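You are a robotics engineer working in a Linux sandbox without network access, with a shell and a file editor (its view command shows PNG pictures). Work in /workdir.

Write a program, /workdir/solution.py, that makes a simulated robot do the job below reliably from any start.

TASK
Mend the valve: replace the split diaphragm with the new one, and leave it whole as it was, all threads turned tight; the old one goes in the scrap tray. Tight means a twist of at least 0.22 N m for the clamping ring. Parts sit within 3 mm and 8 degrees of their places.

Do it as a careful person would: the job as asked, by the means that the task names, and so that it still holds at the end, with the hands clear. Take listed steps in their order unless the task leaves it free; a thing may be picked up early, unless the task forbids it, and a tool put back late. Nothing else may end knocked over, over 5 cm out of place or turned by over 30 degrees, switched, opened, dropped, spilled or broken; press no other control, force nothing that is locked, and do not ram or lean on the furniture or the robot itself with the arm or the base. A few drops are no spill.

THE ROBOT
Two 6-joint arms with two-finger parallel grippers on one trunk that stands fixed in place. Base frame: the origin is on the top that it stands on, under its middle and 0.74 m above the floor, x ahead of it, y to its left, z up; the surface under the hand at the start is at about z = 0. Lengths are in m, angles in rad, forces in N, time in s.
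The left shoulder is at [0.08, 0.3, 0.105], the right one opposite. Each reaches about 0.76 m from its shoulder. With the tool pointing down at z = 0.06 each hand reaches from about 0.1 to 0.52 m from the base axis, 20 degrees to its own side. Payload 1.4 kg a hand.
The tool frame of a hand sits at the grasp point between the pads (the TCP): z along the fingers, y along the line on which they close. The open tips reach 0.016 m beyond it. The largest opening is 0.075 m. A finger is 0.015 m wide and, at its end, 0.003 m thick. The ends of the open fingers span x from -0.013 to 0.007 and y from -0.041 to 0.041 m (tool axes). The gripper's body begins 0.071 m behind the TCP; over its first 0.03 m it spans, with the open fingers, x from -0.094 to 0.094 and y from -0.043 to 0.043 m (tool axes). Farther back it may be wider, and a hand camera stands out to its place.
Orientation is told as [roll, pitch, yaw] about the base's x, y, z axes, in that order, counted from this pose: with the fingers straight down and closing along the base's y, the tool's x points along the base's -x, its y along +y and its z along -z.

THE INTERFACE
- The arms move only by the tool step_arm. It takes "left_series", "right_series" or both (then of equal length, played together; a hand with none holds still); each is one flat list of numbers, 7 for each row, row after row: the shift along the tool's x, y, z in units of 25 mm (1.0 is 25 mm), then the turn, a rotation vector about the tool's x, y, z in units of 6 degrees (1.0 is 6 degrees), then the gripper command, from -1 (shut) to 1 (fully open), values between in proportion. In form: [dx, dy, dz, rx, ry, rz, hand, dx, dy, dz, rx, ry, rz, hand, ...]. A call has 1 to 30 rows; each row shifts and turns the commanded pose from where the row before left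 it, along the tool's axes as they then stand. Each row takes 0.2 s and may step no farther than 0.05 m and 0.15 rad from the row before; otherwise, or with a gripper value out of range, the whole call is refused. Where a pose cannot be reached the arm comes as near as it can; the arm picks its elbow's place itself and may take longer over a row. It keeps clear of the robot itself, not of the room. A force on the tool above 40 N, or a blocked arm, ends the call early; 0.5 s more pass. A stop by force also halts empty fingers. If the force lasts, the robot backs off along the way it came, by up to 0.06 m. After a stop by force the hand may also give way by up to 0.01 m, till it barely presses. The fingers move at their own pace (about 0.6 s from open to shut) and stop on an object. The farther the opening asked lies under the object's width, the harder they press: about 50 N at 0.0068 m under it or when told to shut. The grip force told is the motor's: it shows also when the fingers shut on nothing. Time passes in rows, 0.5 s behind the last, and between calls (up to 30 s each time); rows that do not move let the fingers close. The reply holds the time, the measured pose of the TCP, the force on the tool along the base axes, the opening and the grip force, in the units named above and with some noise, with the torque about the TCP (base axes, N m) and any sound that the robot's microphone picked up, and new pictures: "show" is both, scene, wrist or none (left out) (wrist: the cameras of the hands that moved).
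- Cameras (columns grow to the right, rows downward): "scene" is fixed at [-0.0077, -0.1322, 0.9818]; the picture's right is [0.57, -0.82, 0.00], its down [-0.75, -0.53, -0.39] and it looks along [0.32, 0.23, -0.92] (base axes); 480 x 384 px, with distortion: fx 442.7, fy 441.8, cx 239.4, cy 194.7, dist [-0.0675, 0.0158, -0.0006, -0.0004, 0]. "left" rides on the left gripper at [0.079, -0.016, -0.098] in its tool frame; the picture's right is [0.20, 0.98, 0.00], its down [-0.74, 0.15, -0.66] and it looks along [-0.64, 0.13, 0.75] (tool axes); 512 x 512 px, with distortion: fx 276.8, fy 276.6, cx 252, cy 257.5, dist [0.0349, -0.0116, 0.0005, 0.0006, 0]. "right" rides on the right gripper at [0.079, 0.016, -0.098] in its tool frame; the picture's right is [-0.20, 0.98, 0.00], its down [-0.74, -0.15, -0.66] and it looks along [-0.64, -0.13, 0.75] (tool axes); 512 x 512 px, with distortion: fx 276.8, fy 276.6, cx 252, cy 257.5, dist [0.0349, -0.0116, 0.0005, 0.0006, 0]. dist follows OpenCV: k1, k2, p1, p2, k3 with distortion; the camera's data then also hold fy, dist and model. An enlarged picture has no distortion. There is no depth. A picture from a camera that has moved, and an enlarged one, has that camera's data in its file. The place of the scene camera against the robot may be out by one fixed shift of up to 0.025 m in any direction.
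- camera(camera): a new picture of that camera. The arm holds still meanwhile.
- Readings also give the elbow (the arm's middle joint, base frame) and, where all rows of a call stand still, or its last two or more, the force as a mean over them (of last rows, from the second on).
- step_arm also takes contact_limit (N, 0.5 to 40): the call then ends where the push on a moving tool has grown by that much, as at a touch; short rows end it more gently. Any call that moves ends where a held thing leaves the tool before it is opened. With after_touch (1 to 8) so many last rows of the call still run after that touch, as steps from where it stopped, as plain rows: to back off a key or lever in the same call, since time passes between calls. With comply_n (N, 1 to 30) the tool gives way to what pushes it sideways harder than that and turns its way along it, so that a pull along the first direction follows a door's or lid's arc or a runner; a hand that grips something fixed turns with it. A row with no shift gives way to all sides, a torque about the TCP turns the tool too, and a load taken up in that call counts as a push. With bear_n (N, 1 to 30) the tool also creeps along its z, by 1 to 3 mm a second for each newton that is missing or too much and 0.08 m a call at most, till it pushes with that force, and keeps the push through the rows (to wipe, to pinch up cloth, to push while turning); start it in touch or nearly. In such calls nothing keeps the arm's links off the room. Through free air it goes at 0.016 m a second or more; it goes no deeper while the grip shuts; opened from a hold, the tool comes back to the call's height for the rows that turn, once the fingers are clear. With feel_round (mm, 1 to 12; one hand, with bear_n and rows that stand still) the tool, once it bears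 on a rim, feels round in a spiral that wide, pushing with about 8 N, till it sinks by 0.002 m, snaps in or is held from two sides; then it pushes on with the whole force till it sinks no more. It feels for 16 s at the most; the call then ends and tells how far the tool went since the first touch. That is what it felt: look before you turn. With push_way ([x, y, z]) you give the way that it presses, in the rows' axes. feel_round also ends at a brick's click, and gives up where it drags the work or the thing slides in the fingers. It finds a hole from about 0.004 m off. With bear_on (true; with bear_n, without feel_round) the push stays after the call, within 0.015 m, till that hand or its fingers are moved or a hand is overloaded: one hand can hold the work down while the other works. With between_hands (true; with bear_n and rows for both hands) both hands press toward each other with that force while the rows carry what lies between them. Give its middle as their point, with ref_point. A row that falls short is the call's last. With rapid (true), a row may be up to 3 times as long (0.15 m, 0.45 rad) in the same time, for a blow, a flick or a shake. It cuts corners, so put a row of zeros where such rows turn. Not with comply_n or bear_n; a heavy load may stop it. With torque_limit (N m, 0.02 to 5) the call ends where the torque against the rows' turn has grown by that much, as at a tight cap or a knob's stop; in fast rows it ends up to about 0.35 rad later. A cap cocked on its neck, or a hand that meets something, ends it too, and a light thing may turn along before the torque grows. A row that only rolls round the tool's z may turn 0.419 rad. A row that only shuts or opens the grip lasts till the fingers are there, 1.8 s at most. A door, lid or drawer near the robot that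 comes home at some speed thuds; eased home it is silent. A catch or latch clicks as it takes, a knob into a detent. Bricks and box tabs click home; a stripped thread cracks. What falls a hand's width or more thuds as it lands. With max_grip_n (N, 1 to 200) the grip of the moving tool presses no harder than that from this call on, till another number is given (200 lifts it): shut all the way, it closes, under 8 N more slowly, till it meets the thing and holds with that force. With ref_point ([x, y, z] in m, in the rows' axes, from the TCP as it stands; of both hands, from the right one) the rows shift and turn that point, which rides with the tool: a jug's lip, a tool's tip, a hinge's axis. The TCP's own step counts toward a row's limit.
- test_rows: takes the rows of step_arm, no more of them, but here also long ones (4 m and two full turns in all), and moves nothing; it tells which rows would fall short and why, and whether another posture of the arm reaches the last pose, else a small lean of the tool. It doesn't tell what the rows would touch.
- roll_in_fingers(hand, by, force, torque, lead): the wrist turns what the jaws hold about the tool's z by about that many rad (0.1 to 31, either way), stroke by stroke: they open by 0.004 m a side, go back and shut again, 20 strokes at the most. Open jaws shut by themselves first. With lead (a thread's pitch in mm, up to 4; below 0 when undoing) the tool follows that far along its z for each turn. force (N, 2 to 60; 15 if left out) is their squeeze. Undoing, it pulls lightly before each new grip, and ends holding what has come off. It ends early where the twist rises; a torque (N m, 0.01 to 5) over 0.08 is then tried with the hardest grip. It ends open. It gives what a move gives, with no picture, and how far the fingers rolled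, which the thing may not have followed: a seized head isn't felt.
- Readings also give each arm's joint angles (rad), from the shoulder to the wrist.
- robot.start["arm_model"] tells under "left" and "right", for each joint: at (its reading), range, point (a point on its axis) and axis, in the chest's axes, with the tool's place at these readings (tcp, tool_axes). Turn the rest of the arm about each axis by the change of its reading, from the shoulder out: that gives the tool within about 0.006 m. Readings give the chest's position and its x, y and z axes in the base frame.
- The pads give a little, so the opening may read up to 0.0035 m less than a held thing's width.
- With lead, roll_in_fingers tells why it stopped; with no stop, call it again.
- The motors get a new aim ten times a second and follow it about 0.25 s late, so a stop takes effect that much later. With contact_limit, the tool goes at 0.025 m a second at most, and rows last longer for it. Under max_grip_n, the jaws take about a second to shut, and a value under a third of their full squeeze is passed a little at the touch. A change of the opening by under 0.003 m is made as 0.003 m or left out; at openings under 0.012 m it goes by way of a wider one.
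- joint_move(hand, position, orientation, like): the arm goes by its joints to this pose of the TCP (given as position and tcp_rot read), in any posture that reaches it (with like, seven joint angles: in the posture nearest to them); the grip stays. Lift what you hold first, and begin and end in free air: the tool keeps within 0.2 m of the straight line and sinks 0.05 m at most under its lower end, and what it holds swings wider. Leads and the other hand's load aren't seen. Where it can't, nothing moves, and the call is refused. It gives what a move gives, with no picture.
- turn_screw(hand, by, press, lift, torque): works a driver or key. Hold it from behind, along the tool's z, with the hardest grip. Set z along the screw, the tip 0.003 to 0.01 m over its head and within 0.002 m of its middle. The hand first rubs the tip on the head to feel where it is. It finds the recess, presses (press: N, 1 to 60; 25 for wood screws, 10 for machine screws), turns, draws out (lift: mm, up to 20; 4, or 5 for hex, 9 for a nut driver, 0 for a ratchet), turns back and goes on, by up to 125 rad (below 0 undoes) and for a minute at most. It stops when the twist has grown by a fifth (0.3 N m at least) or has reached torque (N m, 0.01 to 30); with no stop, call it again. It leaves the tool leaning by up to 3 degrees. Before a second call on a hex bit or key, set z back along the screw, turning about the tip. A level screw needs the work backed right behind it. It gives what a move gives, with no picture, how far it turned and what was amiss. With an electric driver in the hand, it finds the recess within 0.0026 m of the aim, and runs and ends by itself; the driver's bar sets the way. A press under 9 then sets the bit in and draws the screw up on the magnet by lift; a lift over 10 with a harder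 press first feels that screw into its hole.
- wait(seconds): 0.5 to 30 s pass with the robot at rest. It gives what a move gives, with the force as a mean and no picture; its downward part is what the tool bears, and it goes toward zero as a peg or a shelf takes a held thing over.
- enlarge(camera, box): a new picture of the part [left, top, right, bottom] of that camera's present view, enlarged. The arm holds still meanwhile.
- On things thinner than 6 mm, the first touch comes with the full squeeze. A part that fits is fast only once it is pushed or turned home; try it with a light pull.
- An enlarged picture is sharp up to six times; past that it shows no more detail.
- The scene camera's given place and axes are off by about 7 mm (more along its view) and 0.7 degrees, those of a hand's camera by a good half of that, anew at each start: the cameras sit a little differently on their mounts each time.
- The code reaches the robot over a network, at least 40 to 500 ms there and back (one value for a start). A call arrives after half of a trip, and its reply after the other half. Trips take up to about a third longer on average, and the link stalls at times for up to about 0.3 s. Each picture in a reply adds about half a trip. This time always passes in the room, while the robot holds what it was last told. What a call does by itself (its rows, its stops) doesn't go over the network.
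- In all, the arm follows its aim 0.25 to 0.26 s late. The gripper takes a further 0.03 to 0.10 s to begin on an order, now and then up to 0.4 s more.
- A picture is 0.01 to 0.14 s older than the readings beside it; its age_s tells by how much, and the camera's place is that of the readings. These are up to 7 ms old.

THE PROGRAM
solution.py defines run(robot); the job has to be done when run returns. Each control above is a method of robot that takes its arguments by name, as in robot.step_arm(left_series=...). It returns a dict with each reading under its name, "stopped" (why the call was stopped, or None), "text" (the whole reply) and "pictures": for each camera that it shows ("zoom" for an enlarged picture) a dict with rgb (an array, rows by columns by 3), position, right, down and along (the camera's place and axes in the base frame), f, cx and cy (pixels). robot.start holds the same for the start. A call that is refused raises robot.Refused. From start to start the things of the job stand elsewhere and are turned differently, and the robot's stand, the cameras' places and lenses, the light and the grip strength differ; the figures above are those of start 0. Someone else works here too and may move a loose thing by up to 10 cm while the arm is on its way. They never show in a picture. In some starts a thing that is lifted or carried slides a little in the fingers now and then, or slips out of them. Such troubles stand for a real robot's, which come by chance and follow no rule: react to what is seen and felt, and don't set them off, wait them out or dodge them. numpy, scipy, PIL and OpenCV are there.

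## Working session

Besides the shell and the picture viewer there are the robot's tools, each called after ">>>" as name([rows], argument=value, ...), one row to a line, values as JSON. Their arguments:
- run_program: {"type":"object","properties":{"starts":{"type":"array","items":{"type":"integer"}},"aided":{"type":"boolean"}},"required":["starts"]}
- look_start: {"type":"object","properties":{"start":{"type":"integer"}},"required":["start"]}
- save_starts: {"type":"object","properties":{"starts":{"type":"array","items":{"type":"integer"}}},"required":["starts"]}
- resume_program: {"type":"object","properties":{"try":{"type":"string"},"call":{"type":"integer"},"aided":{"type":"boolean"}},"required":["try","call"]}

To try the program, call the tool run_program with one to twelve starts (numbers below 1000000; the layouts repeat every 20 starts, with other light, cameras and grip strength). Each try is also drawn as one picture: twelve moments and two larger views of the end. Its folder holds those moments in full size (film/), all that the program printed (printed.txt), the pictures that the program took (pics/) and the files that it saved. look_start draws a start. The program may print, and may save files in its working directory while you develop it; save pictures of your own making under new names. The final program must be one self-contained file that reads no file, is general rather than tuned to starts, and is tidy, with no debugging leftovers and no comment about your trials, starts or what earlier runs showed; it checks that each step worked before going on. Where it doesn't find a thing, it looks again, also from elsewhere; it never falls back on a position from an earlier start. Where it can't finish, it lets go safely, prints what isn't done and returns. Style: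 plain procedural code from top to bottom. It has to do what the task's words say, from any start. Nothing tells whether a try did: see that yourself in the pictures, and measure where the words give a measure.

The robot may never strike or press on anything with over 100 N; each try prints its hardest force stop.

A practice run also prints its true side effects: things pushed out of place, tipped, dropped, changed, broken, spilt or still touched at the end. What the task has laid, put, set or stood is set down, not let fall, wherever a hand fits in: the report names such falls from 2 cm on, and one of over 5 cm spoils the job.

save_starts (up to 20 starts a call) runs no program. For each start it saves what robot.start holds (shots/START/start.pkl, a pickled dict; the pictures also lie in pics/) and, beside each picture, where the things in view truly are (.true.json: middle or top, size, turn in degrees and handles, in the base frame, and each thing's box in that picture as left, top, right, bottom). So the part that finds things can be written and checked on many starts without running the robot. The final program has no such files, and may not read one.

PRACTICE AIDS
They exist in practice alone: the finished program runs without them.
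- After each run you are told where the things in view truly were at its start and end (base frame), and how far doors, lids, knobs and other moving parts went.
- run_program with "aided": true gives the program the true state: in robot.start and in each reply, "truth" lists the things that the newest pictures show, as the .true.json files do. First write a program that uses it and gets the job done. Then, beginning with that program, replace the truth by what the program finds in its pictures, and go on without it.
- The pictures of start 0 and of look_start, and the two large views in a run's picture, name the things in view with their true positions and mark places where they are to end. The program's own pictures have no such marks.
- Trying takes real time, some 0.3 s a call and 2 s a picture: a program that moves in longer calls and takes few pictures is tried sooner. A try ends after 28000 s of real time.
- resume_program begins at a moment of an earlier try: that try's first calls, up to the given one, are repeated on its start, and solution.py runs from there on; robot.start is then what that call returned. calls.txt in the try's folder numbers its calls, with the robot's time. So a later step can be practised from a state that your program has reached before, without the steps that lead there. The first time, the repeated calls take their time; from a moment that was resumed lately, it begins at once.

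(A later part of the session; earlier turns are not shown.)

View /workdir/v/a.png

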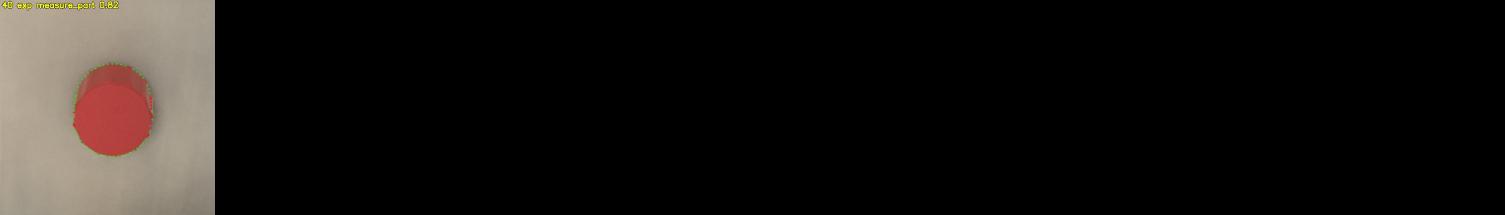

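```bash
cd /workdir && wc -l src/*.py && cat src/a_motion.py src/b_vision.py
```

```text
  308 src/a_motion.py
  202 src/b_vision.py
   83 src/c_models.py
   47 src/d_maps.py
  301 src/e_look.py
  441 src/f_job.py
 1382 total
"""Mend the solenoid valve: take it apart, swap the diaphragm and put it together again.

The left hand does the work. Its camera measures the valve and each part by their outlines,
which also calibrates the arm. Lengths are in m, angles in rad; poses are 4 x 4 matrices.
"""
from types import SimpleNamespace

import cv2
import numpy as np
from numpy.linalg import inv, norm
from scipy.optimize import least_squares
from scipy.spatial.transform import Rotation

UP = np.array([0.0, 0.0, 1.0])
DOWN = np.diag([-1.0, 1.0, -1.0])                 # the tool's axes with the fingers straight down
PAD = np.array([0.001, 0.0, 0.007])               # the middle of the pads, in the tool frame
FULL_OPEN = 0.075
JOINTS = [0, 1, 3, 4, 5, 6]                       # the readings that belong to real joints
STIFFNESS = np.array([80, 80, 80, 10, 10, 10])    # N m per rad
FRICTION = np.array([7, 16, 16, 10, 10, 10]) / 1000   # how far a joint trails its aim, until measured
LEAST_STEP = np.array([3, 4, 4, 0, 0, 0]) / 1000      # the big joints stick in smaller steps


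class Mishap(Exception):
    """A step did not work, but may be tried again."""


class Trouble(Exception):
    """The job cannot go on."""


# ---------------------------------------------------------------- frames

def turn(vector):
    return cv2.Rodrigues(np.array(vector, float))[0]


def frame(R=np.eye(3), point=(0, 0, 0)):
    T = np.eye(4)
    T[:3, :3], T[:3, 3] = R, point
    return T


def shift(x=0.0, y=0.0, z=0.0):
    return frame(point=(x, y, z))


def spin(angle):
    return frame(turn([0, 0, angle]))


def turn_about(point, vector):
    R = turn(vector)
    return frame(R, point - R @ point)


def apply(T, points):
    return np.asarray(points, float) @ T[:3, :3].T + T[:3, 3]


def rotation_vector(R):
    return Rotation.from_matrix(R).as_rotvec()


def nearest_rotation(axes):
    U, _, Vt = np.linalg.svd(np.transpose(axes))
    return U @ Vt


def difference(A, B):
    """Shift and turn, along the base axes, that take pose A to pose B."""
    return np.r_[B[:3, 3] - A[:3, 3], rotation_vector(B[:3, :3] @ A[:3, :3].T)]


def wrap(angle):
    return (angle + np.pi) % (2 * np.pi) - np.pi


def yaw_of(T):
    return np.arctan2(-T[0, 1], T[1, 1])


def tilt_of(T):
    return np.arccos(np.clip(T[2, 2], -1, 1))


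def hand_pose(point, yaw, lean, roll=0.0):
    """Tool pose with the pads at the point and the fingers down; the lean tips them forward."""
    return frame(turn(yaw * UP) @ turn([0, -lean, 0]) @ turn(roll * UP) @ DOWN, point) @ shift(*-PAD)


# ---------------------------------------------------------------- the arm's kinematics

def new_arm(robot, hand):
    model, chest = robot.start["arm_model"][hand], np.array(robot.start["chest position"])
    axes = np.array(model["axis"])[JOINTS]
    arm = SimpleNamespace(
        robot=robot, hand=hand, home=np.array(model["at"])[JOINTS], range=np.array(model["range"])[JOINTS],
        points=np.array(model["point"])[JOINTS] + chest, axes=axes / norm(axes, axis=1)[:, None],
        tool=frame(nearest_rotation(model["tool_axes"]), np.array(model["tcp"]) + chest),
        bias=np.zeros(6), lag=np.array([-FRICTION, FRICTION]), opening=FULL_OPEN, tip=PAD, heard="")
    take_readings(arm, robot.start)
    arm.aim = arm.q.copy()
    return arm


def forward(arm, q):
    """The tool's pose at these joint angles, and its Jacobian."""
    T, axes, points = np.eye(4), [], []
    for axis, point, angle in zip(arm.axes, arm.points, q - arm.home):
        axes.append(T[:3, :3] @ axis)
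        points.append(apply(T, point))
        T = T @ turn_about(point, axis * angle)
    T = T @ arm.tool
    return T, np.vstack([np.cross(axes, T[:3, 3] - points).T, np.transpose(axes)])


def inverse(arm, T, q):
    """Joint angles near q for the pose T, or None."""
    for _ in range(40):
        now, J = forward(arm, q)
        error = difference(now, T)
        if np.abs(error).max() < 1e-6:
            return q
        step = np.linalg.solve(J.T @ J + 1e-6 * np.eye(6), J.T @ error)
        q = q + step * min(1, 0.3 / np.abs(step).max())
    return None


def take_readings(arm, reply):
    hand = arm.hand
    R = Rotation.from_euler("xyz", reply[hand + "_tcp_rot"]).as_matrix() @ DOWN
    rough = np.array(reply[hand + "_joint angles"])[JOINTS]
    fine = inverse(arm, frame(R, reply[hand + "_position"]), rough)
    arm.q = rough if fine is None else fine
    arm.width = reply[hand + "_width"]
    arm.reply = reply


def tool_pose(arm):
    """Where the tool truly is: the joints' readings are off by their bias."""
    return forward(arm, arm.q + arm.bias)[0]


def polar(arm, point):
    """Distance, bearing and height of a point, seen from the arm's first joint."""
    x, y = np.asarray(point)[:2] - arm.points[0, :2]
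    return np.array([np.hypot(x, y), np.arctan2(y, x), point[2]])


def from_polar(arm, distance, bearing, height):
    return np.r_[arm.points[0, :2] + distance * np.array([np.cos(bearing), np.sin(bearing)]), height]


def bearing_of(arm, T):
    return polar(arm, T[:3, 3])[1]


def joints_for(arm, T, margin=0.0):
    """Joint readings at which the tool truly stands at T, or None where it is out of reach."""
    q = inverse(arm, T, np.r_[bearing_of(arm, T) * arm.axes[0, 2], arm.home[1:]])
    if q is None or (q - arm.bias < arm.range[:, 0] + margin).any() or (q - arm.bias > arm.range[:, 1] - margin).any():
        return None
    return q - arm.bias


def hand_points(width):
    """Points on the outside of the fingertips (8), the fingers, the gripper's body and the camera, in the tool frame."""
    sections = [(-0.012, 0.003, 0.016), (-0.018, 0.006, 0.0), (-0.025, 0.008, -0.014), (-0.038, 0.016, -0.032),
                (-0.052, 0.023, -0.051), (-0.07, 0.04, -0.075)]
    fingers = [[x, side * (width / 2 + y), z] for back, y, z in sections for x in np.linspace(back, 0.007, 4) for side in (1, -1)]
    body = [[x, y, -0.06] for x in np.linspace(-0.1, -0.03, 4) for y in np.linspace(-0.04, 0.04, 4)]
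    camera = [[x, y, z] for x, z in [(0.066, -0.11), (0.094, -0.085), (0.116, -0.111), (0.088, -0.136)] for y in (-0.04, -0.018, 0.004)]
    return np.array(fingers + body + camera)


def within_reach(arm, *poses, margin=0.04):
    """Whether the arm reaches all the poses, with the hand clear of its own foot and shoulder."""
    for T in poses:
        points = apply(T, hand_points(0.06))
        crowded = norm(points[:, :2] - arm.points[0, :2], axis=1) < np.minimum(0.077, 1.1 * (0.235 - points[:, 2]))
        if crowded.any() or polar(arm, T[:3, 3])[0] < 0.115 or joints_for(arm, T, margin) is None:
            return False
    return True


# ---------------------------------------------------------------- moving

def play(arm, aims, rest=3, **options):
    """Send joint aims as rows, and then as many rows that stand still."""
    poses = [forward(arm, arm.aim)[0]]
    for q in aims:
        q = np.clip(q, arm.range[:, 0] + 0.003, arm.range[:, 1] - 0.003)
        step = difference(poses[-1], forward(arm, q)[0])
        count = 1 + int(max(norm(step[:3]) / 0.04, norm(step[3:]) / 0.14))
        poses += [forward(arm, between)[0] for between in np.linspace(arm.aim, q, count + 1)[1:]]
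        arm.aim = q
    poses += [poses[-1]] * rest
    steps = [inv(before) @ after for before, after in zip(poses, poses[1:])]
    rows = [np.r_[step[:3, 3] / 0.025, rotation_vector(step[:3, :3]) / np.radians(6), 2 * arm.opening / FULL_OPEN - 1]
            for step in steps]
    for first in range(0, len(rows), 30):
        series = {arm.hand + "_series": np.concatenate(rows[first:first + 30]).tolist()}
        try:
            take_readings(arm, arm.robot.step_arm(**series, **options))
            reason = arm.reply["stopped"] or ("out of reach" in arm.reply["text"] and "the arm fell short")
            arm.heard += str(arm.reply.get("heard", ""))
        except arm.robot.Refused as refusal:
            reason = str(refusal)
        if reason:
            aim_where_it_is(arm)
            raise Mishap(reason)


def aim_where_it_is(arm):
    """Give the arm an absolute aim, since a stop leaves its aim unknown."""
    T = forward(arm, arm.q)[0]
    arm.aim = arm.q.copy()
    take_readings(arm, arm.robot.joint_move(
        hand=arm.hand, position=T[:3, 3].tolist(), like=arm.reply[arm.hand + "_joint angles"],
        orientation=Rotation.from_matrix(T[:3, :3] @ DOWN).as_euler("xyz").tolist()))


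def goal_joints(arm, T):
    """Joint readings for T, in which the wrist makes up for steps too small for the big joints."""
    q = joints_for(arm, T)
    if q is None:
        raise Mishap("a pose is out of reach")
    q = np.where(np.abs(q - arm.q) < LEAST_STEP, arm.q, q)
    now, J = forward(arm, q + arm.bias)
    levers = J[:3, 3:5] + np.cross(J[3:, 3:5].T, now[:3, :3] @ arm.tip).T
    q[3:5] += np.linalg.solve(levers[:2], (apply(T, arm.tip) - apply(now, arm.tip))[:2])
    return q


def path_to(arm, T, speed):
    """Joint readings, row by row, on a way to T that is straight in distance, bearing and height."""
    goal = goal_joints(arm, T)
    start, end = (polar(arm, forward(arm, q + arm.bias)[0][:3, 3]) for q in (arm.q, goal))
    length = norm((end - start) * [1, max(start[0], end[0]), 1])
    count = 1 + int(max(length / speed, np.abs(goal - arm.q).max() / 0.9) / 0.2 * 1.5)
    path = [arm.q]
    for share in (1 - np.cos(np.pi * np.arange(1, count) / count)) / 2:
        q = arm.q + arm.bias + share * (goal - arm.q)
        straight = inverse(arm, frame(forward(arm, q)[0][:3, :3], from_polar(arm, *(start + share * (end - start)))), q)
        path.append((q if straight is None else straight) - arm.bias)
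    return np.array(path + [goal])


def lead(arm, path):
    """Aims that run ahead of a path by the lag that each joint's friction causes."""
    ways = np.sign(np.diff(path, axis=0)) * (np.ptp(path, axis=0) > 0.0006)
    resting = np.clip(arm.aim - arm.q, *(arm.lag.mean(0) + 0.7 * (arm.lag - arm.lag.mean(0))))
    return path[1:] + np.where(ways > 0, arm.lag[1], np.where(ways < 0, arm.lag[0], resting)), ways[-1]


def move(arm, T, speed=0.15, free=True, **options):
    """Go to T. In free air, the joints' lag at the end is noted for the next move."""
    aims, ways = lead(arm, path_to(arm, T, speed))
    play(arm, aims, **options)
    if free:
        lag = np.clip(arm.aim - arm.q, -0.05, 0.05)
        arm.lag += 0.7 * np.array([ways < 0, ways > 0]) * (lag - arm.lag)


def settle(arm, T, within=0.0005):
    """Bring the tip of the tool, or of what it holds, closely to where it is at T."""
    for _ in range(6):
        now = tool_pose(arm)
        off = apply(T, arm.tip) - apply(now, arm.tip)
        if norm(off[:2]) < within and abs(off[2]) < 0.002 and norm(difference(now, T)[3:]) < 0.02:
            break
        move(arm, T, speed=0.04)


def descend(arm, T, beyond=0.0, step=0.006):
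    """Lower the tool in short steps to T, or that far beyond, until something holds it up.

    Returns how far above T it came to rest.
    """
    goal = height = tool_pose(arm)[2, 3] - T[2, 3]
    while height > 0.002 - beyond and goal > -0.008 - beyond:
        goal -= np.clip(goal + beyond, 0.003, step)
        move(arm, shift(z=goal) @ T, speed=0.03, free=False)
        height = tool_pose(arm)[2, 3] - T[2, 3]
        if height - goal > 0.003 and arm.reply[arm.hand + "_mean force"][2] > 3.5:
            break
    return height


def bear(arm, force=0.0, twist=0.0):
    """Push straight down with that force and twist clockwise, however the joints give."""
    J, wrench = forward(arm, arm.q + arm.bias)[1], np.array([0, 0, -force, 0, 0, -twist])
    way = np.linalg.solve(J, np.sign(wrench) * [0, 0, 0.002, 0, 0, 0.03])
    aims, _ = lead(arm, np.array([arm.q, arm.q + way]))
    play(arm, np.linspace(arm.aim, aims[0] - way + J.T @ wrench / STIFFNESS, 4)[1:])


def relax(arm):
    """Stop pushing on whatever the tool touches."""
    play(arm, np.linspace(arm.aim, arm.q + arm.lag.mean(0), 3)[1:], rest=2)


def set_fingers(arm, opening, force=200):
    arm.opening = min(opening, FULL_OPEN)
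    play(arm, [], rest=4, max_grip_n=force)


# ---------------------------------------------------------------- outlines and solids
# An outline has a row for each edge point: the point, the edge's direction, the way to its inner
# side, the way from which it can be seen, the colour of its inner side and, for the flank of a
# cylinder, the radius. A solid is convex and has a row for each of its planes.

DARK, LIGHT, ANY = (-1 / 3,) * 3, (1 / 3,) * 3, (0, 0, 0)
BRASS, RED, BLUE = (0.6, 0.4, -1), (1, -0.5, -0.5), (-0.8, -0.2, 1)
NEAR, FAR, ALL = 1, -1, 0


def edge_rows(points, along, inward, facing, colour, radius=0.0):
    columns = [np.broadcast_to(column, points.shape) for column in (points, along, inward, facing, colour)]
    return np.column_stack(columns + [np.full(len(points), radius)])


def arc(radius, z, colour, side=ALL, span=(-np.pi, np.pi), inward=None):
    """A level circle about the z axis, or its half that is near to or far from the eye."""
    count = max(10, int(radius * (span[1] - span[0]) / 0.0014))
    angles = span[0] + (span[1] - span[0]) * (np.arange(count) + 0.5) / count
    out = np.column_stack([np.cos(angles), np.sin(angles), np.zeros(count)])
    return edge_rows(radius * out + z * UP, np.cross(UP, out), -out if inward is None else inward, side * out, colour)


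def segment(start, end, inward, colour, facing=(0, 0, 0), radius=0.0):
    way = np.subtract(end, start)
    points = np.linspace(start, end, max(2, int(norm(way) / 0.0016)))
    return edge_rows(points, way / norm(way), inward, facing, colour, radius)


def flanks(radius, start, end, colour):
    """Both sides of a cylinder, as the eye sees them."""
    return np.vstack([segment(start, end, UP, colour, radius=sign * radius) for sign in (1, -1)])


def drum(radius, bottom, top):
    angles = np.arange(16) * np.pi / 8
    walls = np.column_stack([np.cos(angles), np.sin(angles), np.zeros(16), np.full(16, 0.0003 - 0.98 * radius)])
    return np.vstack([walls, [0, 0, -1, bottom + 0.0003], [0, 0, 1, 0.0003 - top]])


def block(low, high):
    return np.vstack([np.column_stack([-np.eye(3), low]), np.column_stack([np.eye(3), np.negative(high)])])


def new_model(edges, solids, hull=()):
    return SimpleNamespace(edges=np.vstack(edges), solids=solids, hull=np.vstack([arc(r, z, ANY)[:, :3] for r, z in hull] or [UP]))


def placed_edges(edges, T):
    directions = edges[:, 3:12].reshape(-1, 3, 3) @ T[:3, :3].T
    return np.column_stack([apply(T, edges[:, :3]), directions.reshape(-1, 9), edges[:, 12:]])


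def placed_solids(solids, T, margin=0.0):
    return [(planes - margin * norm(planes[:, :3], axis=1)[:, None] * [0, 0, 0, 1]) @ inv(T) for planes in solids]


def hidden(points, eye, solids):
    """Which points have one of the solids between them and the eye."""
    result = np.zeros(len(points), bool)
    for planes in solids:
        here, there = points @ planes[:, :3].T + planes[:, 3], planes[:, :3] @ eye + planes[:, 3]
        crossing = here / (here - there + 1e-12)
        enters = np.where(here > 0, np.where(there > 0, 2, crossing), 0).max(1)
        result |= enters < np.where(there > 0, crossing, 1).min(1)
    return result


# ---------------------------------------------------------------- pictures

def camera_pose(picture):
    return frame(nearest_rotation([picture["right"], picture["down"], picture["along"]]), picture["position"])


def white_of(pixels):
    """The colour of the grey top, taken from the brighter half of these pixels."""
    pixels = pixels.reshape(-1, 3).astype(np.float32) + 1
    pixels = pixels[pixels.sum(1) >= np.median(pixels.sum(1))]
    hues = pixels / pixels.sum(1, keepdims=True)
    off = np.abs(hues - np.median(hues, 0)).sum(1)
    return np.median(pixels[off <= np.median(off)], 0)


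def new_view(picture, pose, white, screens=()):
    """A picture in which the top is white, with the camera's pose and the solids that block its sight."""
    return SimpleNamespace(image=picture["rgb"] / np.float32(white), lens=picture, pose=pose, screens=list(screens))


def project(view, points):
    X = apply(inv(view.pose), points)
    x, y = (X[..., k] / np.maximum(X[..., 2], 1e-3) for k in (0, 1))
    if "dist" in view.lens:
        k1, k2, p1, p2, k3 = view.lens["dist"]
        r2 = np.minimum(x * x + y * y, 2.5)
        k = 1 + k1 * r2 + k2 * r2 ** 2 + k3 * r2 ** 3
        x, y = x * k + 2 * p1 * x * y + p2 * (r2 + 2 * x * x), y * k + p1 * (r2 + 2 * y * y) + 2 * p2 * x * y
    return np.stack([view.lens["f"] * x + view.lens["cx"], view.lens.get("fy", view.lens["f"]) * y + view.lens["cy"]], -1)


def in_picture(view, uv):
    return ((uv > 3) & (uv < np.array(view.image.shape[1::-1]) - 4)).all(-1)


def pixels_per_metre(view, T):
    return view.lens["f"] / norm(T[:3, 3] - view.pose[:3, 3])


def sample(image, uv):
    grid = np.clip(uv, -10, 2000).reshape(len(uv), -1, 2).astype(np.float32)
    return cv2.remap(image, grid, None, cv2.INTER_LINEAR, borderMode=cv2.BORDER_REPLICATE).reshape(*uv.shape[:-1], 3)


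def outline(view, model, T):
    """The edge points that the view shows of a model at T: points, pixels, inward normals, colours,
    and the share of the outline that they make up."""
    eye = view.pose[:3, 3]
    points, along, inward, facing, colour, radius = np.split(placed_edges(model.edges, T), [3, 6, 9, 12, 15], axis=1)
    across = np.cross(along, eye - points)
    distance = norm(across, axis=1, keepdims=True)
    sine = np.minimum(np.abs(radius) / distance, 1)
    out = (sine * np.cross(across, along) + np.sign(radius) * np.sqrt(1 - sine ** 2) * across) / distance
    points, inward = points + np.abs(radius) * out, np.where(radius != 0, -out, inward)
    exposed = (((eye - points) * facing).sum(1) >= 0) & ~hidden(points, eye, placed_solids(model.solids, T))
    uv = project(view, points)
    seen = exposed & in_picture(view, uv) & ~hidden(points, eye, view.screens)
    normals = (project(view, points + 1e-4 * along) - uv)[:, ::-1] * [-1, 1]
    normals *= np.sign(((project(view, points + 1e-4 * inward) - uv) * normals).sum(1))[:, None]
    normals /= norm(normals, axis=1, keepdims=True) + 1e-12
    return points[seen], uv[seen], normals[seen], colour[seen], seen.sum() / exposed.sum()


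def edge_strength(contrast, colour):
    """How much more of its colour an edge's inner side has than its outer side."""
    return np.where(np.abs(colour).sum(-1) > 0, (contrast * colour).sum(-1), norm(contrast, axis=-1) / 1.7)


def nearest_edges(view, uv, normals, colour, reach):
    """For each outline point, the distance along its normal to an edge in the picture, and a weight."""
    steps = np.arange(-reach - 3, reach + 3.01, 0.5)
    beside = np.arange(-2, 3)[:, None] * (normals[:, ::-1] * [-1, 1])[:, None, None]
    profiles = sample(view.image, uv[:, None, None] + steps[:, None, None] * normals[:, None, None] + beside).mean(2)
    kernel = np.arange(-6, 7) / 2 * np.exp(-np.arange(-6, 7) ** 2 / 8)
    slopes = np.lib.stride_tricks.sliding_window_view(profiles, 13, axis=1) @ (2 * kernel / np.abs(kernel).sum())
    strength, steps = edge_strength(slopes, colour[:, None]), steps[7:-7]
    before, here, after = strength[:, :-2], strength[:, 1:-1], strength[:, 2:]
    peaks = np.where((here > before) & (here >= after) & (here > 0.02), here, 0)
    best = np.arange(len(uv)), (np.sqrt(peaks) * np.exp(-0.5 * (steps / (0.6 * reach)) ** 2)).argmax(1)
    between = 0.25 * (before - after) / np.minimum(before - 2 * here + after, -1e-9)
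    return steps[best[1]] + np.clip(between[best], -0.25, 0.25), np.minimum(peaks[best] / 0.08, 1)


def fit(view, model, start, spread, reach):
    """Move a model from the start pose onto the picture's edges, from as far as the reach.

    The spread is the expected error along and about the model's axes. Returns the pose, the share
    of the outline that lies on edges, and how many more of its points do than do not.
    """
    def pose(x):
        return start @ frame(turn(x[3:]), x[:3])

    scale = pixels_per_metre(view, start)
    close = max(1.2, 0.0003 * scale)
    x, prior = np.zeros(6), np.diag(np.square(1.5 * close / np.array(spread)))
    for pixels in np.ceil(np.geomspace(max(3, reach * scale), max(3, 1.5 * close), 5)):
        points, uv, normals, colour, shown = outline(view, model, pose(x))
        if shown < 0.25:
            return start, 0.0, -np.inf
        distances, weights = nearest_edges(view, uv, normals, colour, pixels)
        own = apply(inv(pose(x)), points)
        J = np.column_stack([((project(view, apply(pose(x + 1e-5 * e), own)) - uv) * normals).sum(1) / 1e-5
                             for e in np.eye(6)])
        step = np.zeros(6)
        for tolerance in np.geomspace(pixels, max(0.6 * close, pixels / 6), 6):
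            trust = weights / (1 + ((distances - J @ step) / tolerance) ** 2) ** 2
            step = np.linalg.solve(J.T @ (J * trust[:, None]) + prior, J.T @ (trust * distances) - prior @ x)
        x = x + step
    on_edge = (np.abs(distances - J @ step) < close) & (weights > 0)
    return pose(x), on_edge.mean() * min(1, shown / 0.45), on_edge.sum() - (~on_edge).sum()


def level_grid(radius, step):
    ticks = np.arange(-int(radius / step), int(radius / step) + 1) * step
    return np.array([[x, y, 0] for x in ticks for y in ticks])


def locate(view, model, guesses, radius, spread, step=0.0015):
    """Search round each guess, level and within the radius, and fit the most promising poses."""
    blur = max(1, 0.5 * step * pixels_per_metre(view, guesses[len(guesses) // 2]))
    image, offsets, found = cv2.GaussianBlur(view.image, (0, 0), blur), level_grid(radius, step), []
    for guess in guesses:
        points, _, normals, colour, shown = outline(view, model, guess)
        if shown > 0.25:
            uv, across = project(view, points + offsets[:, None]), 1.2 * blur * normals
            along = across[:, ::-1] * [-1, 1]
            strength = edge_strength(sample(image, uv + across) - sample(image, uv - across), colour)
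            clutter = np.abs(edge_strength(sample(image, uv + along) - sample(image, uv - along), colour))
            scores = (np.tanh(strength / 0.1) - 0.7 * np.tanh(clutter / 0.1) - 0.1).sum(1)
            found.append((scores.max(), shift(*offsets[scores.argmax()]) @ guess))
    fits = [fit(view, model, T, spread, 1.5 * step) for _, T in sorted(found, key=lambda pair: -pair[0])[:5]]
    return max(fits, key=lambda result: result[2], default=(guesses[0], 0.0))[:2]
```

```bash
cd /workdir && cat src/c_models.py src/d_maps.py
```

```text
# ---------------------------------------------------------------- the shapes of the things

def finger_model(width):
    edges, solids = [], []
    for side in (1, -1):
        tip, knee, root = (np.array([x, side * (width / 2 + y), z]) for x, y, z in
                           [(0.006, 0.00298, 0.013), (0.00624, 0.00774, -0.01409), (0.00639, 0.02322, -0.051)])
        edges += [segment(a + 0.06 * (b - a), a + 0.88 * (b - a), [0, -side, 0], DARK) for a, b in [(tip, knee), (knee, root)]]
        edges.append(segment(tip - [0, side * 0.0023, 0], tip - [0, side * 0.0017, 0], -UP, DARK))
        common = [[1, 0, 0, -0.0065], [0, -side, 0, width / 2], [-1, 0, 0.75, -0.014], [0, 0, 1, -0.0135]]
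        solids += [np.array(common + [[0, side, 0.176, -width / 2 - 0.0053], [0, 0, -1, -0.016]]),
                   np.array(common + [[0, side, 0.42, -width / 2 - 0.002], [0, 0, -1, -0.1], [0, 0, 1, 0.013]])]
    return new_model(edges, solids)


def body_model():
    """The valve's body on its base plate, with the ports along x. A label hides a long side's lower edge."""
    edges, solids = [], [drum(0.021, 0.01, 0.039)]
    for side in (1, -1):
        edges += [segment([side * 0.085, -0.051, z], [side * 0.085, 0.051, z], [-side, 0, 0], DARK, [facing * side, 0, 0])
                  for z, facing in [(0.005, 1), (PLATE_TOP, -1)]]
        edges += [segment([a, side * 0.0551, z], [b, side * 0.0551, z], [0, -side, 0], DARK, [0, facing * side, 0])
                  for a, b, z, facing in [(-0.081, -0.058, 0.005, 1), (0.058, 0.081, 0.005, 1), (-0.081, 0.081, PLATE_TOP, -1)]]
        edges.append(flanks(0.01032, [side * 0.052, 0, 0.0258], [side * 0.063, 0, 0.0258], BRASS))
        edges += [placed_edges(arc(0.00126, 0.0409, DARK), shift(side * 0.03855, y)) for y in (0.01704, -0.01704)]
        solids += placed_solids([drum(0.0103, 0, 0.068)], frame(turn([0, side * np.pi / 2, 0]), (0, 0, 0.0258)))
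        solids += placed_solids([block([-0.0045, -0.022, 0], [0.0045, 0.022, 0.039])], shift(side * 0.0385))
    return new_model(edges, solids)


def cap_model():
    return new_model([arc(0.0126, 0.014, RED, FAR), flanks(0.0126, 0.002 * UP, 0.013 * UP, RED), arc(0.0126, 0.0014, RED, NEAR)],
                     [drum(0.0126, 0, 0.014)], [(0.0126,0),(0.0126,0.014)])


def coil_model():
    """The coil with its label toward -y and its lug toward +y."""
    label = -np.pi / 2 + np.array([-1.063, 1.063])
    edges = [arc(0.01708, 0.0378, LIGHT), arc(0.00845, 0.0369, DARK), arc(0.019, 0.0038, DARK, NEAR),
             flanks(0.019, 0.005 * UP, 0.033 * UP, DARK),
             arc(0.019, 0.0109, LIGHT, NEAR, label, UP), arc(0.019, 0.0292, LIGHT, NEAR, label, -UP),
             segment([-0.007, 0.0257, 0.0285], [0.007, 0.0257, 0.0285], [0, -1, 0], DARK, [0, -1, 0])]
    for side, angle in zip((1, -1), label):
        out = np.array([np.cos(angle), np.sin(angle), 0])
        edges += [segment(0.019 * out + 0.012 * UP, 0.019 * out + 0.028 * UP, side * np.cross(UP, out), LIGHT, out),
                  segment([side * 0.0085, 0.02, 0.0285], [side * 0.0085, 0.025, 0.0285], [-side, 0, 0], DARK, [-side, 0, 0])]
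    return new_model(edges, [drum(0.019, 0.003, 0.036), block([-0.008, 0, 0.008], [0.008, 0.025, 0.028])], [(0.019,0),(0.019,0.038)])


def ring_model():
    return new_model([arc(0.02366, 0.02, BRASS, FAR), arc(0.02366, 0.02, ANY, NEAR), arc(0.0246, -0.0004, BRASS, NEAR),
                      flanks(0.0246, 0.003 * UP, 0.017 * UP, BRASS), arc(0.0085, 0.0192, ANY, NEAR)],
                     [drum(0.024, 0, 0.019)], [(0.0246,0),(0.0246,0.02)])


def tube_model():
    return new_model([arc(0.0195, 0.003, ANY), arc(0.0195, -0.0003, ANY, NEAR), arc(0.008, 0.0035, ANY, NEAR),
                      flanks(0.008, 0.005 * UP, 0.016 * UP, ANY), arc(0.008, 0.047, ANY, NEAR),
                      arc(0.005, 0.0566, ANY), arc(0.0038, 0.058, ANY, NEAR)],
                     [drum(0.0195, 0, 0.003), drum(0.008, 0, 0.046), drum(0.005, 0, 0.0566)], [(0.0195,0),(0.0195,0.003),(0.008,0.046),(0.005,0.0566),(0.004,0.058)])


def diaphragm_model(colour):
    return new_model([arc(0.0165, 0.00265, colour, FAR), arc(0.0165, 0.00025, colour, NEAR), arc(0.009, 0.0045, ANY),
                      flanks(0.0055, 0.008 * UP, 0.025 * UP, ANY), arc(0.0055, 0.0263, ANY), arc(0.004, 0.028, ANY, NEAR)],
                     [drum(0.0165, 0, 0.0026), drum(0.0055, 0, 0.0263)], [(0.0165,0),(0.0165,0.0026),(0.0055,0.0263),(0.004,0.028)])


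def new_part(name, model, seat, width, grip, lying=np.pi / 2):
    """The seat is the height of its bottom in the valve, and the pads grip it that far above its bottom.

    It can rest upright, lying at the given tilt and, where that is a quarter turn, upside down.
    """
    return SimpleNamespace(name=name, model=model, seat=seat, width=width, grip=grip, height=model.hull[:, 2].max(),
                           radius=norm(model.hull[:, :2], axis=1).max(), tilts=(0, lying, np.pi)[:3 if lying == np.pi / 2 else 2],
                           pose=None, held=None, yaw=0.0)


PLATE_TOP, BODY_TOP, TRAY_FLOOR, TRAY_TOP, SCRAP_TOP = 0.0145, 0.048, 0.004, 0.012, 0.028
PLATE_SIZE, TRAY_SIZE, SCRAP_SIZE = np.array([[0.17, 0.11], [0.24, 0.21], [0.13, 0.11]])
BODY = body_model()


# ---------------------------------------------------------------- maps of the top

CELL = 0.0025
CELLS = np.stack(np.meshgrid(np.arange(0, 0.66, CELL), np.arange(-0.42, 0.7, CELL), [0.0], indexing="ij"), -1)[:, :, 0]


def top_view(view, height):
    """For each cell at that height: whether the view shows it, its brightness, warmth and redness."""
    points, eye = CELLS + height * UP, view.pose[:3, 3]
    uv = project(view, points)
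    seen = in_picture(view, uv) & (norm(points - eye, axis=2) < 2.2 * (eye[2] - height))
    seen[seen] = ~hidden(points[seen], eye, view.screens)
    r, g, b = cv2.split(sample(cv2.GaussianBlur(view.image, (0, 0), 1), uv))
    total = r + g + b + 0.05
    return seen, total / 3, (r - b) / total, (r - g) / total


def find_rectangle(evidence, size):
    """The pose of the rectangle that a map of +1 (yes), -1 (no) and 0 (not seen) bears out best, or None."""
    ticks = np.arange(-int(0.75 * size[0] / CELL), int(0.75 * size[0] / CELL) + 1) * CELL
    x, y = np.meshgrid(ticks, ticks, indexing="ij")
    best, least = None, 0.45
    for yaw in np.arange(0, np.pi, 0.05):
        c, s = np.cos(yaw), np.sin(yaw)
        inside = (np.abs(c * x + s * y) < size[0] / 2) & (np.abs(c * y - s * x) < size[1] / 2)
        scores = cv2.filter2D(np.float32(evidence), -1, np.float32(inside / inside.sum()), borderType=cv2.BORDER_CONSTANT)
        if scores.max() > least:
            best, least = shift(*CELLS.reshape(-1, 3)[scores.argmax()]) @ spin(yaw), scores.max()
    return best


def depth_inside(T, size, points):
    """How far points lie inside a rectangle at T."""
    return (size / 2 - np.abs(apply(inv(T), points)[..., :2])).min(-1)


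def spot_valve(view, spread):
    """The valve's pose, where the view shows a red cap over a dark base plate, or None."""
    seen, _, _, redness = top_view(view, 0.108)
    count, labels = cv2.connectedComponents(np.uint8(seen & (redness > 0.12)))
    blobs = [CELLS[labels == k] for k in range(1, count)]
    found = [locate(view, BODY, [shift(*blob.mean(0)) @ spin(yaw) for yaw in np.arange(0, np.pi, 0.07)], 0.021, spread, 0.0035)
             for blob in blobs if 0.00025 < len(blob) * CELL ** 2 < 0.0015]
    T, share = max(found, key=lambda pair: pair[1], default=(None, 0))
    return T if share > 0.6 else None
```

```bash
cd /workdir && cat src/e_look.py
```

```text
# ---------------------------------------------------------------- looking

LEANS = (0.1, 0.2, 0.0, 0.3, 0.4, -0.1)
LOOK_HEIGHT = 0.15
SEEN = 0.4
STANDING = [0.004, 0.004, 0.003, 0.01, 0.01, 0.1]     # how far off a standing part may be, along and about its axes
HANGING = [0.003, 0.003, 0.004, 0.04, 0.04, 0.05]     # and one that is held
SURVEY = [(0.17, 0.7), (0.17, 0.05), (0.2, -0.6), (0.36, -1.0), (0.3, 0.4), (0.3, -0.3), (0.22, -1.15),
          (0.38, -0.7), (0.38, -1.25), (0.24, 1.1)]   # distance and bearing of places to look from


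def new_job(robot):
    arm, picture = new_arm(robot, "left"), robot.start["pictures"]["left"]
    job = SimpleNamespace(
        arm=arm, lens=picture, white=white_of(picture["rgb"]), mount=inv(tool_pose(arm)) @ camera_pose(picture),
        bias=np.zeros(6), valve=None, tray=None, scrap=None, held=None,
        warmth=np.zeros(CELLS.shape[:2]), redness=np.zeros(CELLS.shape[:2]),
        cap=new_part("cap", cap_model(), 0.097, 0.0251, 0.010),
        coil=new_part("coil", coil_model(), 0.059, 0.0374, 0.019),
        ring=new_part("ring", ring_model(), 0.039, 0.0490, 0.012),
        tube=new_part("core tube", tube_model(), 0.048, 0.0148, 0.037, 1.83),
        old=new_part("split diaphragm", diaphragm_model(ANY), 0.042, 0.0099, 0.019, 2.0),
        new=new_part("new diaphragm", diaphragm_model(BLUE), 0.042, 0.0099, 0.019, 2.0))
    job.stack = [job.old, job.tube, job.ring, job.coil, job.cap]
    job.parts = job.stack + [job.new]
    return job


def in_valve(job, part):
    return any(part is other for other in job.stack)


def seat_of(job, part):
    return job.valve @ shift(z=part.seat) @ spin(part.yaw)


def over_valve(job, T):
    return norm(T[:2, 3] - job.valve[:2, 3]) < 0.02


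def upright(T):
    return tilt_of(T) < 0.6


def middle_of(part, T):
    return apply(T, part.height / 2 * UP)


def resting(part, T, point):
    """The pose T, shifted so that the part's middle is over the point and its lowest spot as high as the point."""
    return shift(*(point - np.r_[middle_of(part, T)[:2], apply(T, part.model.hull)[:, 2].min()])) @ T


def loose_parts(job):
    return [part for part in job.parts if part.pose is not None and part is not job.held and not in_valve(job, part)]


def pose_of(job, part):
    """Where the part is believed to be, or None."""
    if part is job.held:
        return tool_pose(job.arm) @ part.held
    if in_valve(job, part) and job.valve is not None:
        return seat_of(job, part) @ shift(z=0.0 if part.pose is None else part.pose[2, 3] - part.seat)
    return part.pose


def screens(job, but):
    """The solids that may block the camera's sight."""
    solids = placed_solids(finger_model(job.arm.width).solids, tool_pose(job.arm), 0.001)
    if job.valve is not None and but is not BODY:
        solids += placed_solids(BODY.solids, job.valve)
    for part in job.parts:
        T = pose_of(job, part)
        if T is not None and part.model is not but:
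            solids += placed_solids(part.model.solids, T, 0.003 if part is job.held else 0.0)
    return solids


def look(job, model=None, T=None, margin=0.008):
    """A view through the hand's camera: the whole of it, or enlarged round a model at T."""
    arm = job.arm
    if T is None:
        reply = arm.robot.camera(camera=arm.hand)
    else:
        whole = new_view(job.lens, tool_pose(arm) @ job.mount, job.white)
        size = len(whole.image)
        uv = np.clip(project(whole, apply(T, model.edges[:, :3])), 0, size)
        half = np.clip(np.ptp(uv, axis=0).max() / 2 + margin * pixels_per_metre(whole, T), 50, size / 2)
        middle = np.clip((uv.min(0) + uv.max(0)) / 2, half, size - half)
        reply = arm.robot.enlarge(camera=arm.hand, box=[int(x) for x in (*(middle - half), *(middle + half))])
    picture = reply["pictures"][arm.hand if T is None else "zoom"]
    return new_view(picture, tool_pose(arm) @ job.mount, job.white, screens(job, model))


def hover(arm, point):
    """A pose within reach that has the pads at the point, or as near to it as may be."""
    distance, bearing, height = polar(arm, point)
    for back in np.arange(0, 0.4, 0.02) * np.sign(distance - 0.25):
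        for lean in LEANS:
            T = hand_pose(from_polar(arm, distance - back, bearing, height), bearing, lean)
            if within_reach(arm, T):
                return T
    raise Mishap("there is no place to look from")


def reachable(arm, T):
    """The pose T, leaned about the tool's tip as little as it takes to be within reach."""
    tip = apply(T, arm.tip)
    across = turn(polar(arm, tip)[1] * UP)[:, 1]
    for lean in (0, 0.05, -0.05, 0.1, -0.1, 0.2, -0.2, 0.3, -0.3):
        leaned = turn_about(tip, -lean * across) @ T
        if within_reach(arm, leaned, margin=0.01):
            return leaned
    raise Mishap("a pose is out of reach")


def calibrate_camera(job):
    """Find where the camera sits on the hand, by the outline of the fingers."""
    arm, fingers, spread = job.arm, finger_model(job.arm.width), [0.004] * 3 + [0.002] * 3
    for distance, bearing in SURVEY[:5]:
        move(arm, hover(arm, from_polar(arm, distance, bearing, LOOK_HEIGHT)))
        tool = tool_pose(arm)
        view = look(job, fingers, tool)
        view.screens = []
        T, share = locate(view, new_model([fingers.edges], []), [shift(z=z) @ tool for z in np.arange(-3, 4) * 0.003], 0.009, spread)
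        if share > 0.85:
            job.mount = inv(T) @ view.pose
            return
    raise Trouble("the hand's camera does not show the fingers clearly")


def measure_valve(job, radius=0.004):
    """Measure where the hand stands against the valve, and take the arm's bias from that."""
    arm = job.arm
    view = look(job, BODY, job.valve, 0.01 + radius)
    T, share, _ = fit(view, BODY, job.valve, [0.01] * 3 + [0.05] * 3, radius)
    if share < 0.75:
        guesses = [job.valve @ shift(z=z) @ spin(yaw) for z in (-0.01, 0, 0.01) for yaw in np.arange(-3, 4) * 0.04]
        T, share = locate(view, BODY, guesses, 0.025, [0.01] * 3 + [0.05] * 3, 0.003)
    camera = inv(T) @ view.pose
    q = inverse(arm, job.valve @ camera @ inv(job.mount), arm.q + arm.bias)
    if share < 0.65 or q is None:
        raise Mishap("the valve is not seen where it was")
    arm.bias = q - arm.q
    return arm.q.copy(), camera


def calibrate_arm(job, sightings):
    """Find the joints' bias, the camera's tilt and the valve's pose that explain the sightings best."""
    arm = job.arm

    def unpack(x):
        return x[:6], shift(*x[6:8]) @ spin(x[8]), turn_about(PAD, [*x[9:], 0]) @ job.mount

    def misfit(x):
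        bias, valve, mount = unpack(x)
        errors = [difference(forward(arm, q + bias)[0], valve @ camera @ inv(mount)) / ([0.0005] * 3 + [0.003] * 3)
                  for q, camera in sightings]
        return np.r_[np.concatenate(errors), bias / ([0.015] * 3 + [0.05] * 3), x[9:] / 0.005]

    start = np.r_[job.bias, job.valve[:2, 3], yaw_of(job.valve), 0, 0]
    job.bias, job.valve, mount = unpack(least_squares(misfit, start, x_scale=0.01, loss="soft_l1", f_scale=2).x)
    arm.bias = job.bias
    return mount


def find_valve(job):
    """Find the valve, and calibrate the arm by looking at it from several sides."""
    arm = job.arm
    scene = arm.robot.camera(camera="scene")["pictures"]["scene"]
    T = spot_valve(new_view(scene, camera_pose(scene), white_of(scene["rgb"])), [0.005, 0.005, 0.015, 0.01, 0.01, 0.05])
    places = [from_polar(arm, *place, LOOK_HEIGHT) for place in SURVEY]
    for _ in SURVEY:
        move(arm, hover(arm, places.pop(0) if T is None else apply(T, LOOK_HEIGHT * UP)))
        view, expected = look(job), T is not None
        T = spot_valve(view, [0.01, 0.01, 0.02, 0.08, 0.08, 0.05])
        if expected and T is not None:
            break
    else:
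        raise Trouble("the valve was not found")
    band = np.abs(depth_inside(T, np.array([0.23, 0.17]), CELLS)) < 0.015
    job.white = job.white * white_of(200 * sample(view.image, project(view, apply(T, apply(inv(T), CELLS[band]) * [1, 1, 0]))[None])) / 200
    job.valve = shift(*T[:2, 3]) @ spin(yaw_of(T))
    sightings = [(arm.q.copy(), inv(T) @ view.pose)]
    calibrate_arm(job, sightings)
    sightings = []
    for nearer, aside, roll, height in [(0, 0, 0, 0.15), (0, 0, 1, 0.14), (0, 0, -1, 0.14), (0.06, 0.06, 0, 0.17),
                                        (0.06, -0.06, 0, 0.17), (-0.03, 0, 0, 0.135)]:
        distance, bearing, _ = polar(arm, job.valve[:3, 3])
        T = hover(arm, from_polar(arm, distance - nearer, bearing + aside / distance, height))
        move(arm, reachable(arm, T @ turn_about(PAD, -roll * UP)))
        try:
            sightings.append(measure_valve(job))
            mount = calibrate_arm(job, sightings)
        except Mishap as mishap:
            print("calibrating:", mishap)
    if len(sightings) < 3:
        raise Trouble("the valve could not be measured")
    job.mount = mount


def map_top(job, view):
    """Note where the view shows the beige tray and the red scrap tray."""
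    seen, brightness, warmth, redness = top_view(view, TRAY_FLOOR)
    job.warmth[seen] = np.where((brightness > 0.4) & (warmth < 0.14), np.clip((warmth - 0.03) / 0.02, -1, 1), -1)[seen]
    above, _, _, red_above = top_view(view, SCRAP_TOP)
    job.redness[seen & above] = np.where(np.minimum(redness, red_above) > 0.11, 1, -1)[seen & above]


def survey(job):
    """Look over the top until the tray and the scrap tray are found."""
    arm = job.arm
    for count, place in enumerate(SURVEY):
        travel(job, hover(arm, from_polar(arm, *place, LOOK_HEIGHT)))
        view = look(job)
        map_top(job, view)
        if count >= 3:
            job.tray, job.scrap = find_rectangle(job.warmth, TRAY_SIZE), find_rectangle(job.redness, SCRAP_SIZE)
            if job.tray is not None and job.scrap is not None:
                return
    raise Trouble("the tray or the scrap tray was not found")


def platforms(job):
    """Pose, size, floor height and rim height of the valve's base plate and of the trays."""
    known = [(job.valve, PLATE_SIZE, PLATE_TOP, PLATE_TOP), (job.tray, TRAY_SIZE, TRAY_FLOOR, TRAY_TOP),
             (job.scrap, SCRAP_SIZE, TRAY_FLOOR, SCRAP_TOP)]
    return [platform for platform in known if platform[0] is not None]


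def floor_at(job, point):
    return max([0.0] + [floor for T, size, floor, _ in platforms(job) if depth_inside(T, size, point) > 0])


def turned(job, part, T, count=36):
    """The pose in the turns in which the part may stand: only the coil looks different from each side."""
    return [T @ spin(yaw) for yaw in np.arange(count) * 2 * np.pi / count] if part is job.coil else [T]


def measure_part(job, part, again=False):
    """Measure a part that stands about where it is believed to be."""
    guess, radius = pose_of(job, part), 0.004 if in_valve(job, part) else 0.012
    guesses = [shift(z=z) @ guess for z in ((0, 0.004) if in_valve(job, part) else (0,))]
    view = look(job, part.model, guess, radius + 0.01)
    T, share = locate(view, part.model, guesses if again else [T for guess in guesses for T in turned(job, part, guess)], radius, STANDING)
    if share < SEEN:
        raise Mishap("it is not seen where it was")
    part.pose = T
    return T


def hunt(job, part):
    """Look for a part from several places round where it was last, or round the tray."""
    arm, middle = job.arm, (job.tray if part.pose is None else part.pose)[:3, 3] * [1, 1, 0]
    distance, bearing, _ = polar(arm, middle)
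    job.stack = [other for other in job.stack if other is not part]
    others = np.array([job.valve[:2, 3]] + [other.pose[:2, 3] for other in loose_parts(job) if other is not part])
    places = [shift(*point[:2], floor_at(job, point)) for point in middle + level_grid(0.15, 0.02)
              if norm(point[:2] - others, axis=1).min() > 0.02]
    places += [shift(z=z) @ seat_of(job, part) for z in (0, 0.005)]
    for nearer, aside in [(0.03, 0), (0.09, 0.08), (0.09, -0.08), (-0.05, 0.08), (-0.05, -0.08), (0.13, 0)]:
        travel(job, hover(arm, from_polar(arm, max(0.1, distance - nearer), bearing + aside / distance, LOOK_HEIGHT)))
        guesses = [T for place in places for T in turned(job, part, place, 4)]
        T, share = locate(look(job, part.model), part.model, guesses, 0.01, STANDING, 0.002)
        if share > 0.7:
            part.pose = T
            job.stack += [part] * bool(over_valve(job, T))
            return
    raise Trouble(f"the {part.name} was not found")


def find(job, part):
    """Go over a part and measure it, and hunt for it where it is not where it was."""
    arm = job.arm
    arm.opening = FULL_OPEN
    for _ in range(3):
        if pose_of(job, part) is not None:
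            fitted = in_valve(job, part)
            travel(job, hover(arm, apply(pose_of(job, part), (part.height + (0.03 if fitted else 0.06)) * UP)))
            if fitted:
                measure_valve(job)
            try:
                return measure_part(job, part)
            except Mishap as mishap:
                print(f"{part.name}: {mishap}")
        hunt(job, part)
    raise Trouble(f"the {part.name} could not be measured")


def measure_held(job):
    """Measure how the held part lies in the fingers."""
    arm, part = job.arm, job.held
    guess = pose_of(job, part)
    view = look(job, part.model, guess, 0.018)
    T, share = locate(view, part.model, [shift(z=z) @ guess for z in (0.003, 0, -0.003, -0.006)], 0.003, HANGING)
    if share < SEEN or not holds(arm, part):
        raise Mishap("it is not seen in the fingers")
    part.held = inv(tool_pose(arm)) @ T
    arm.tip = part.held[:3, 3]
```

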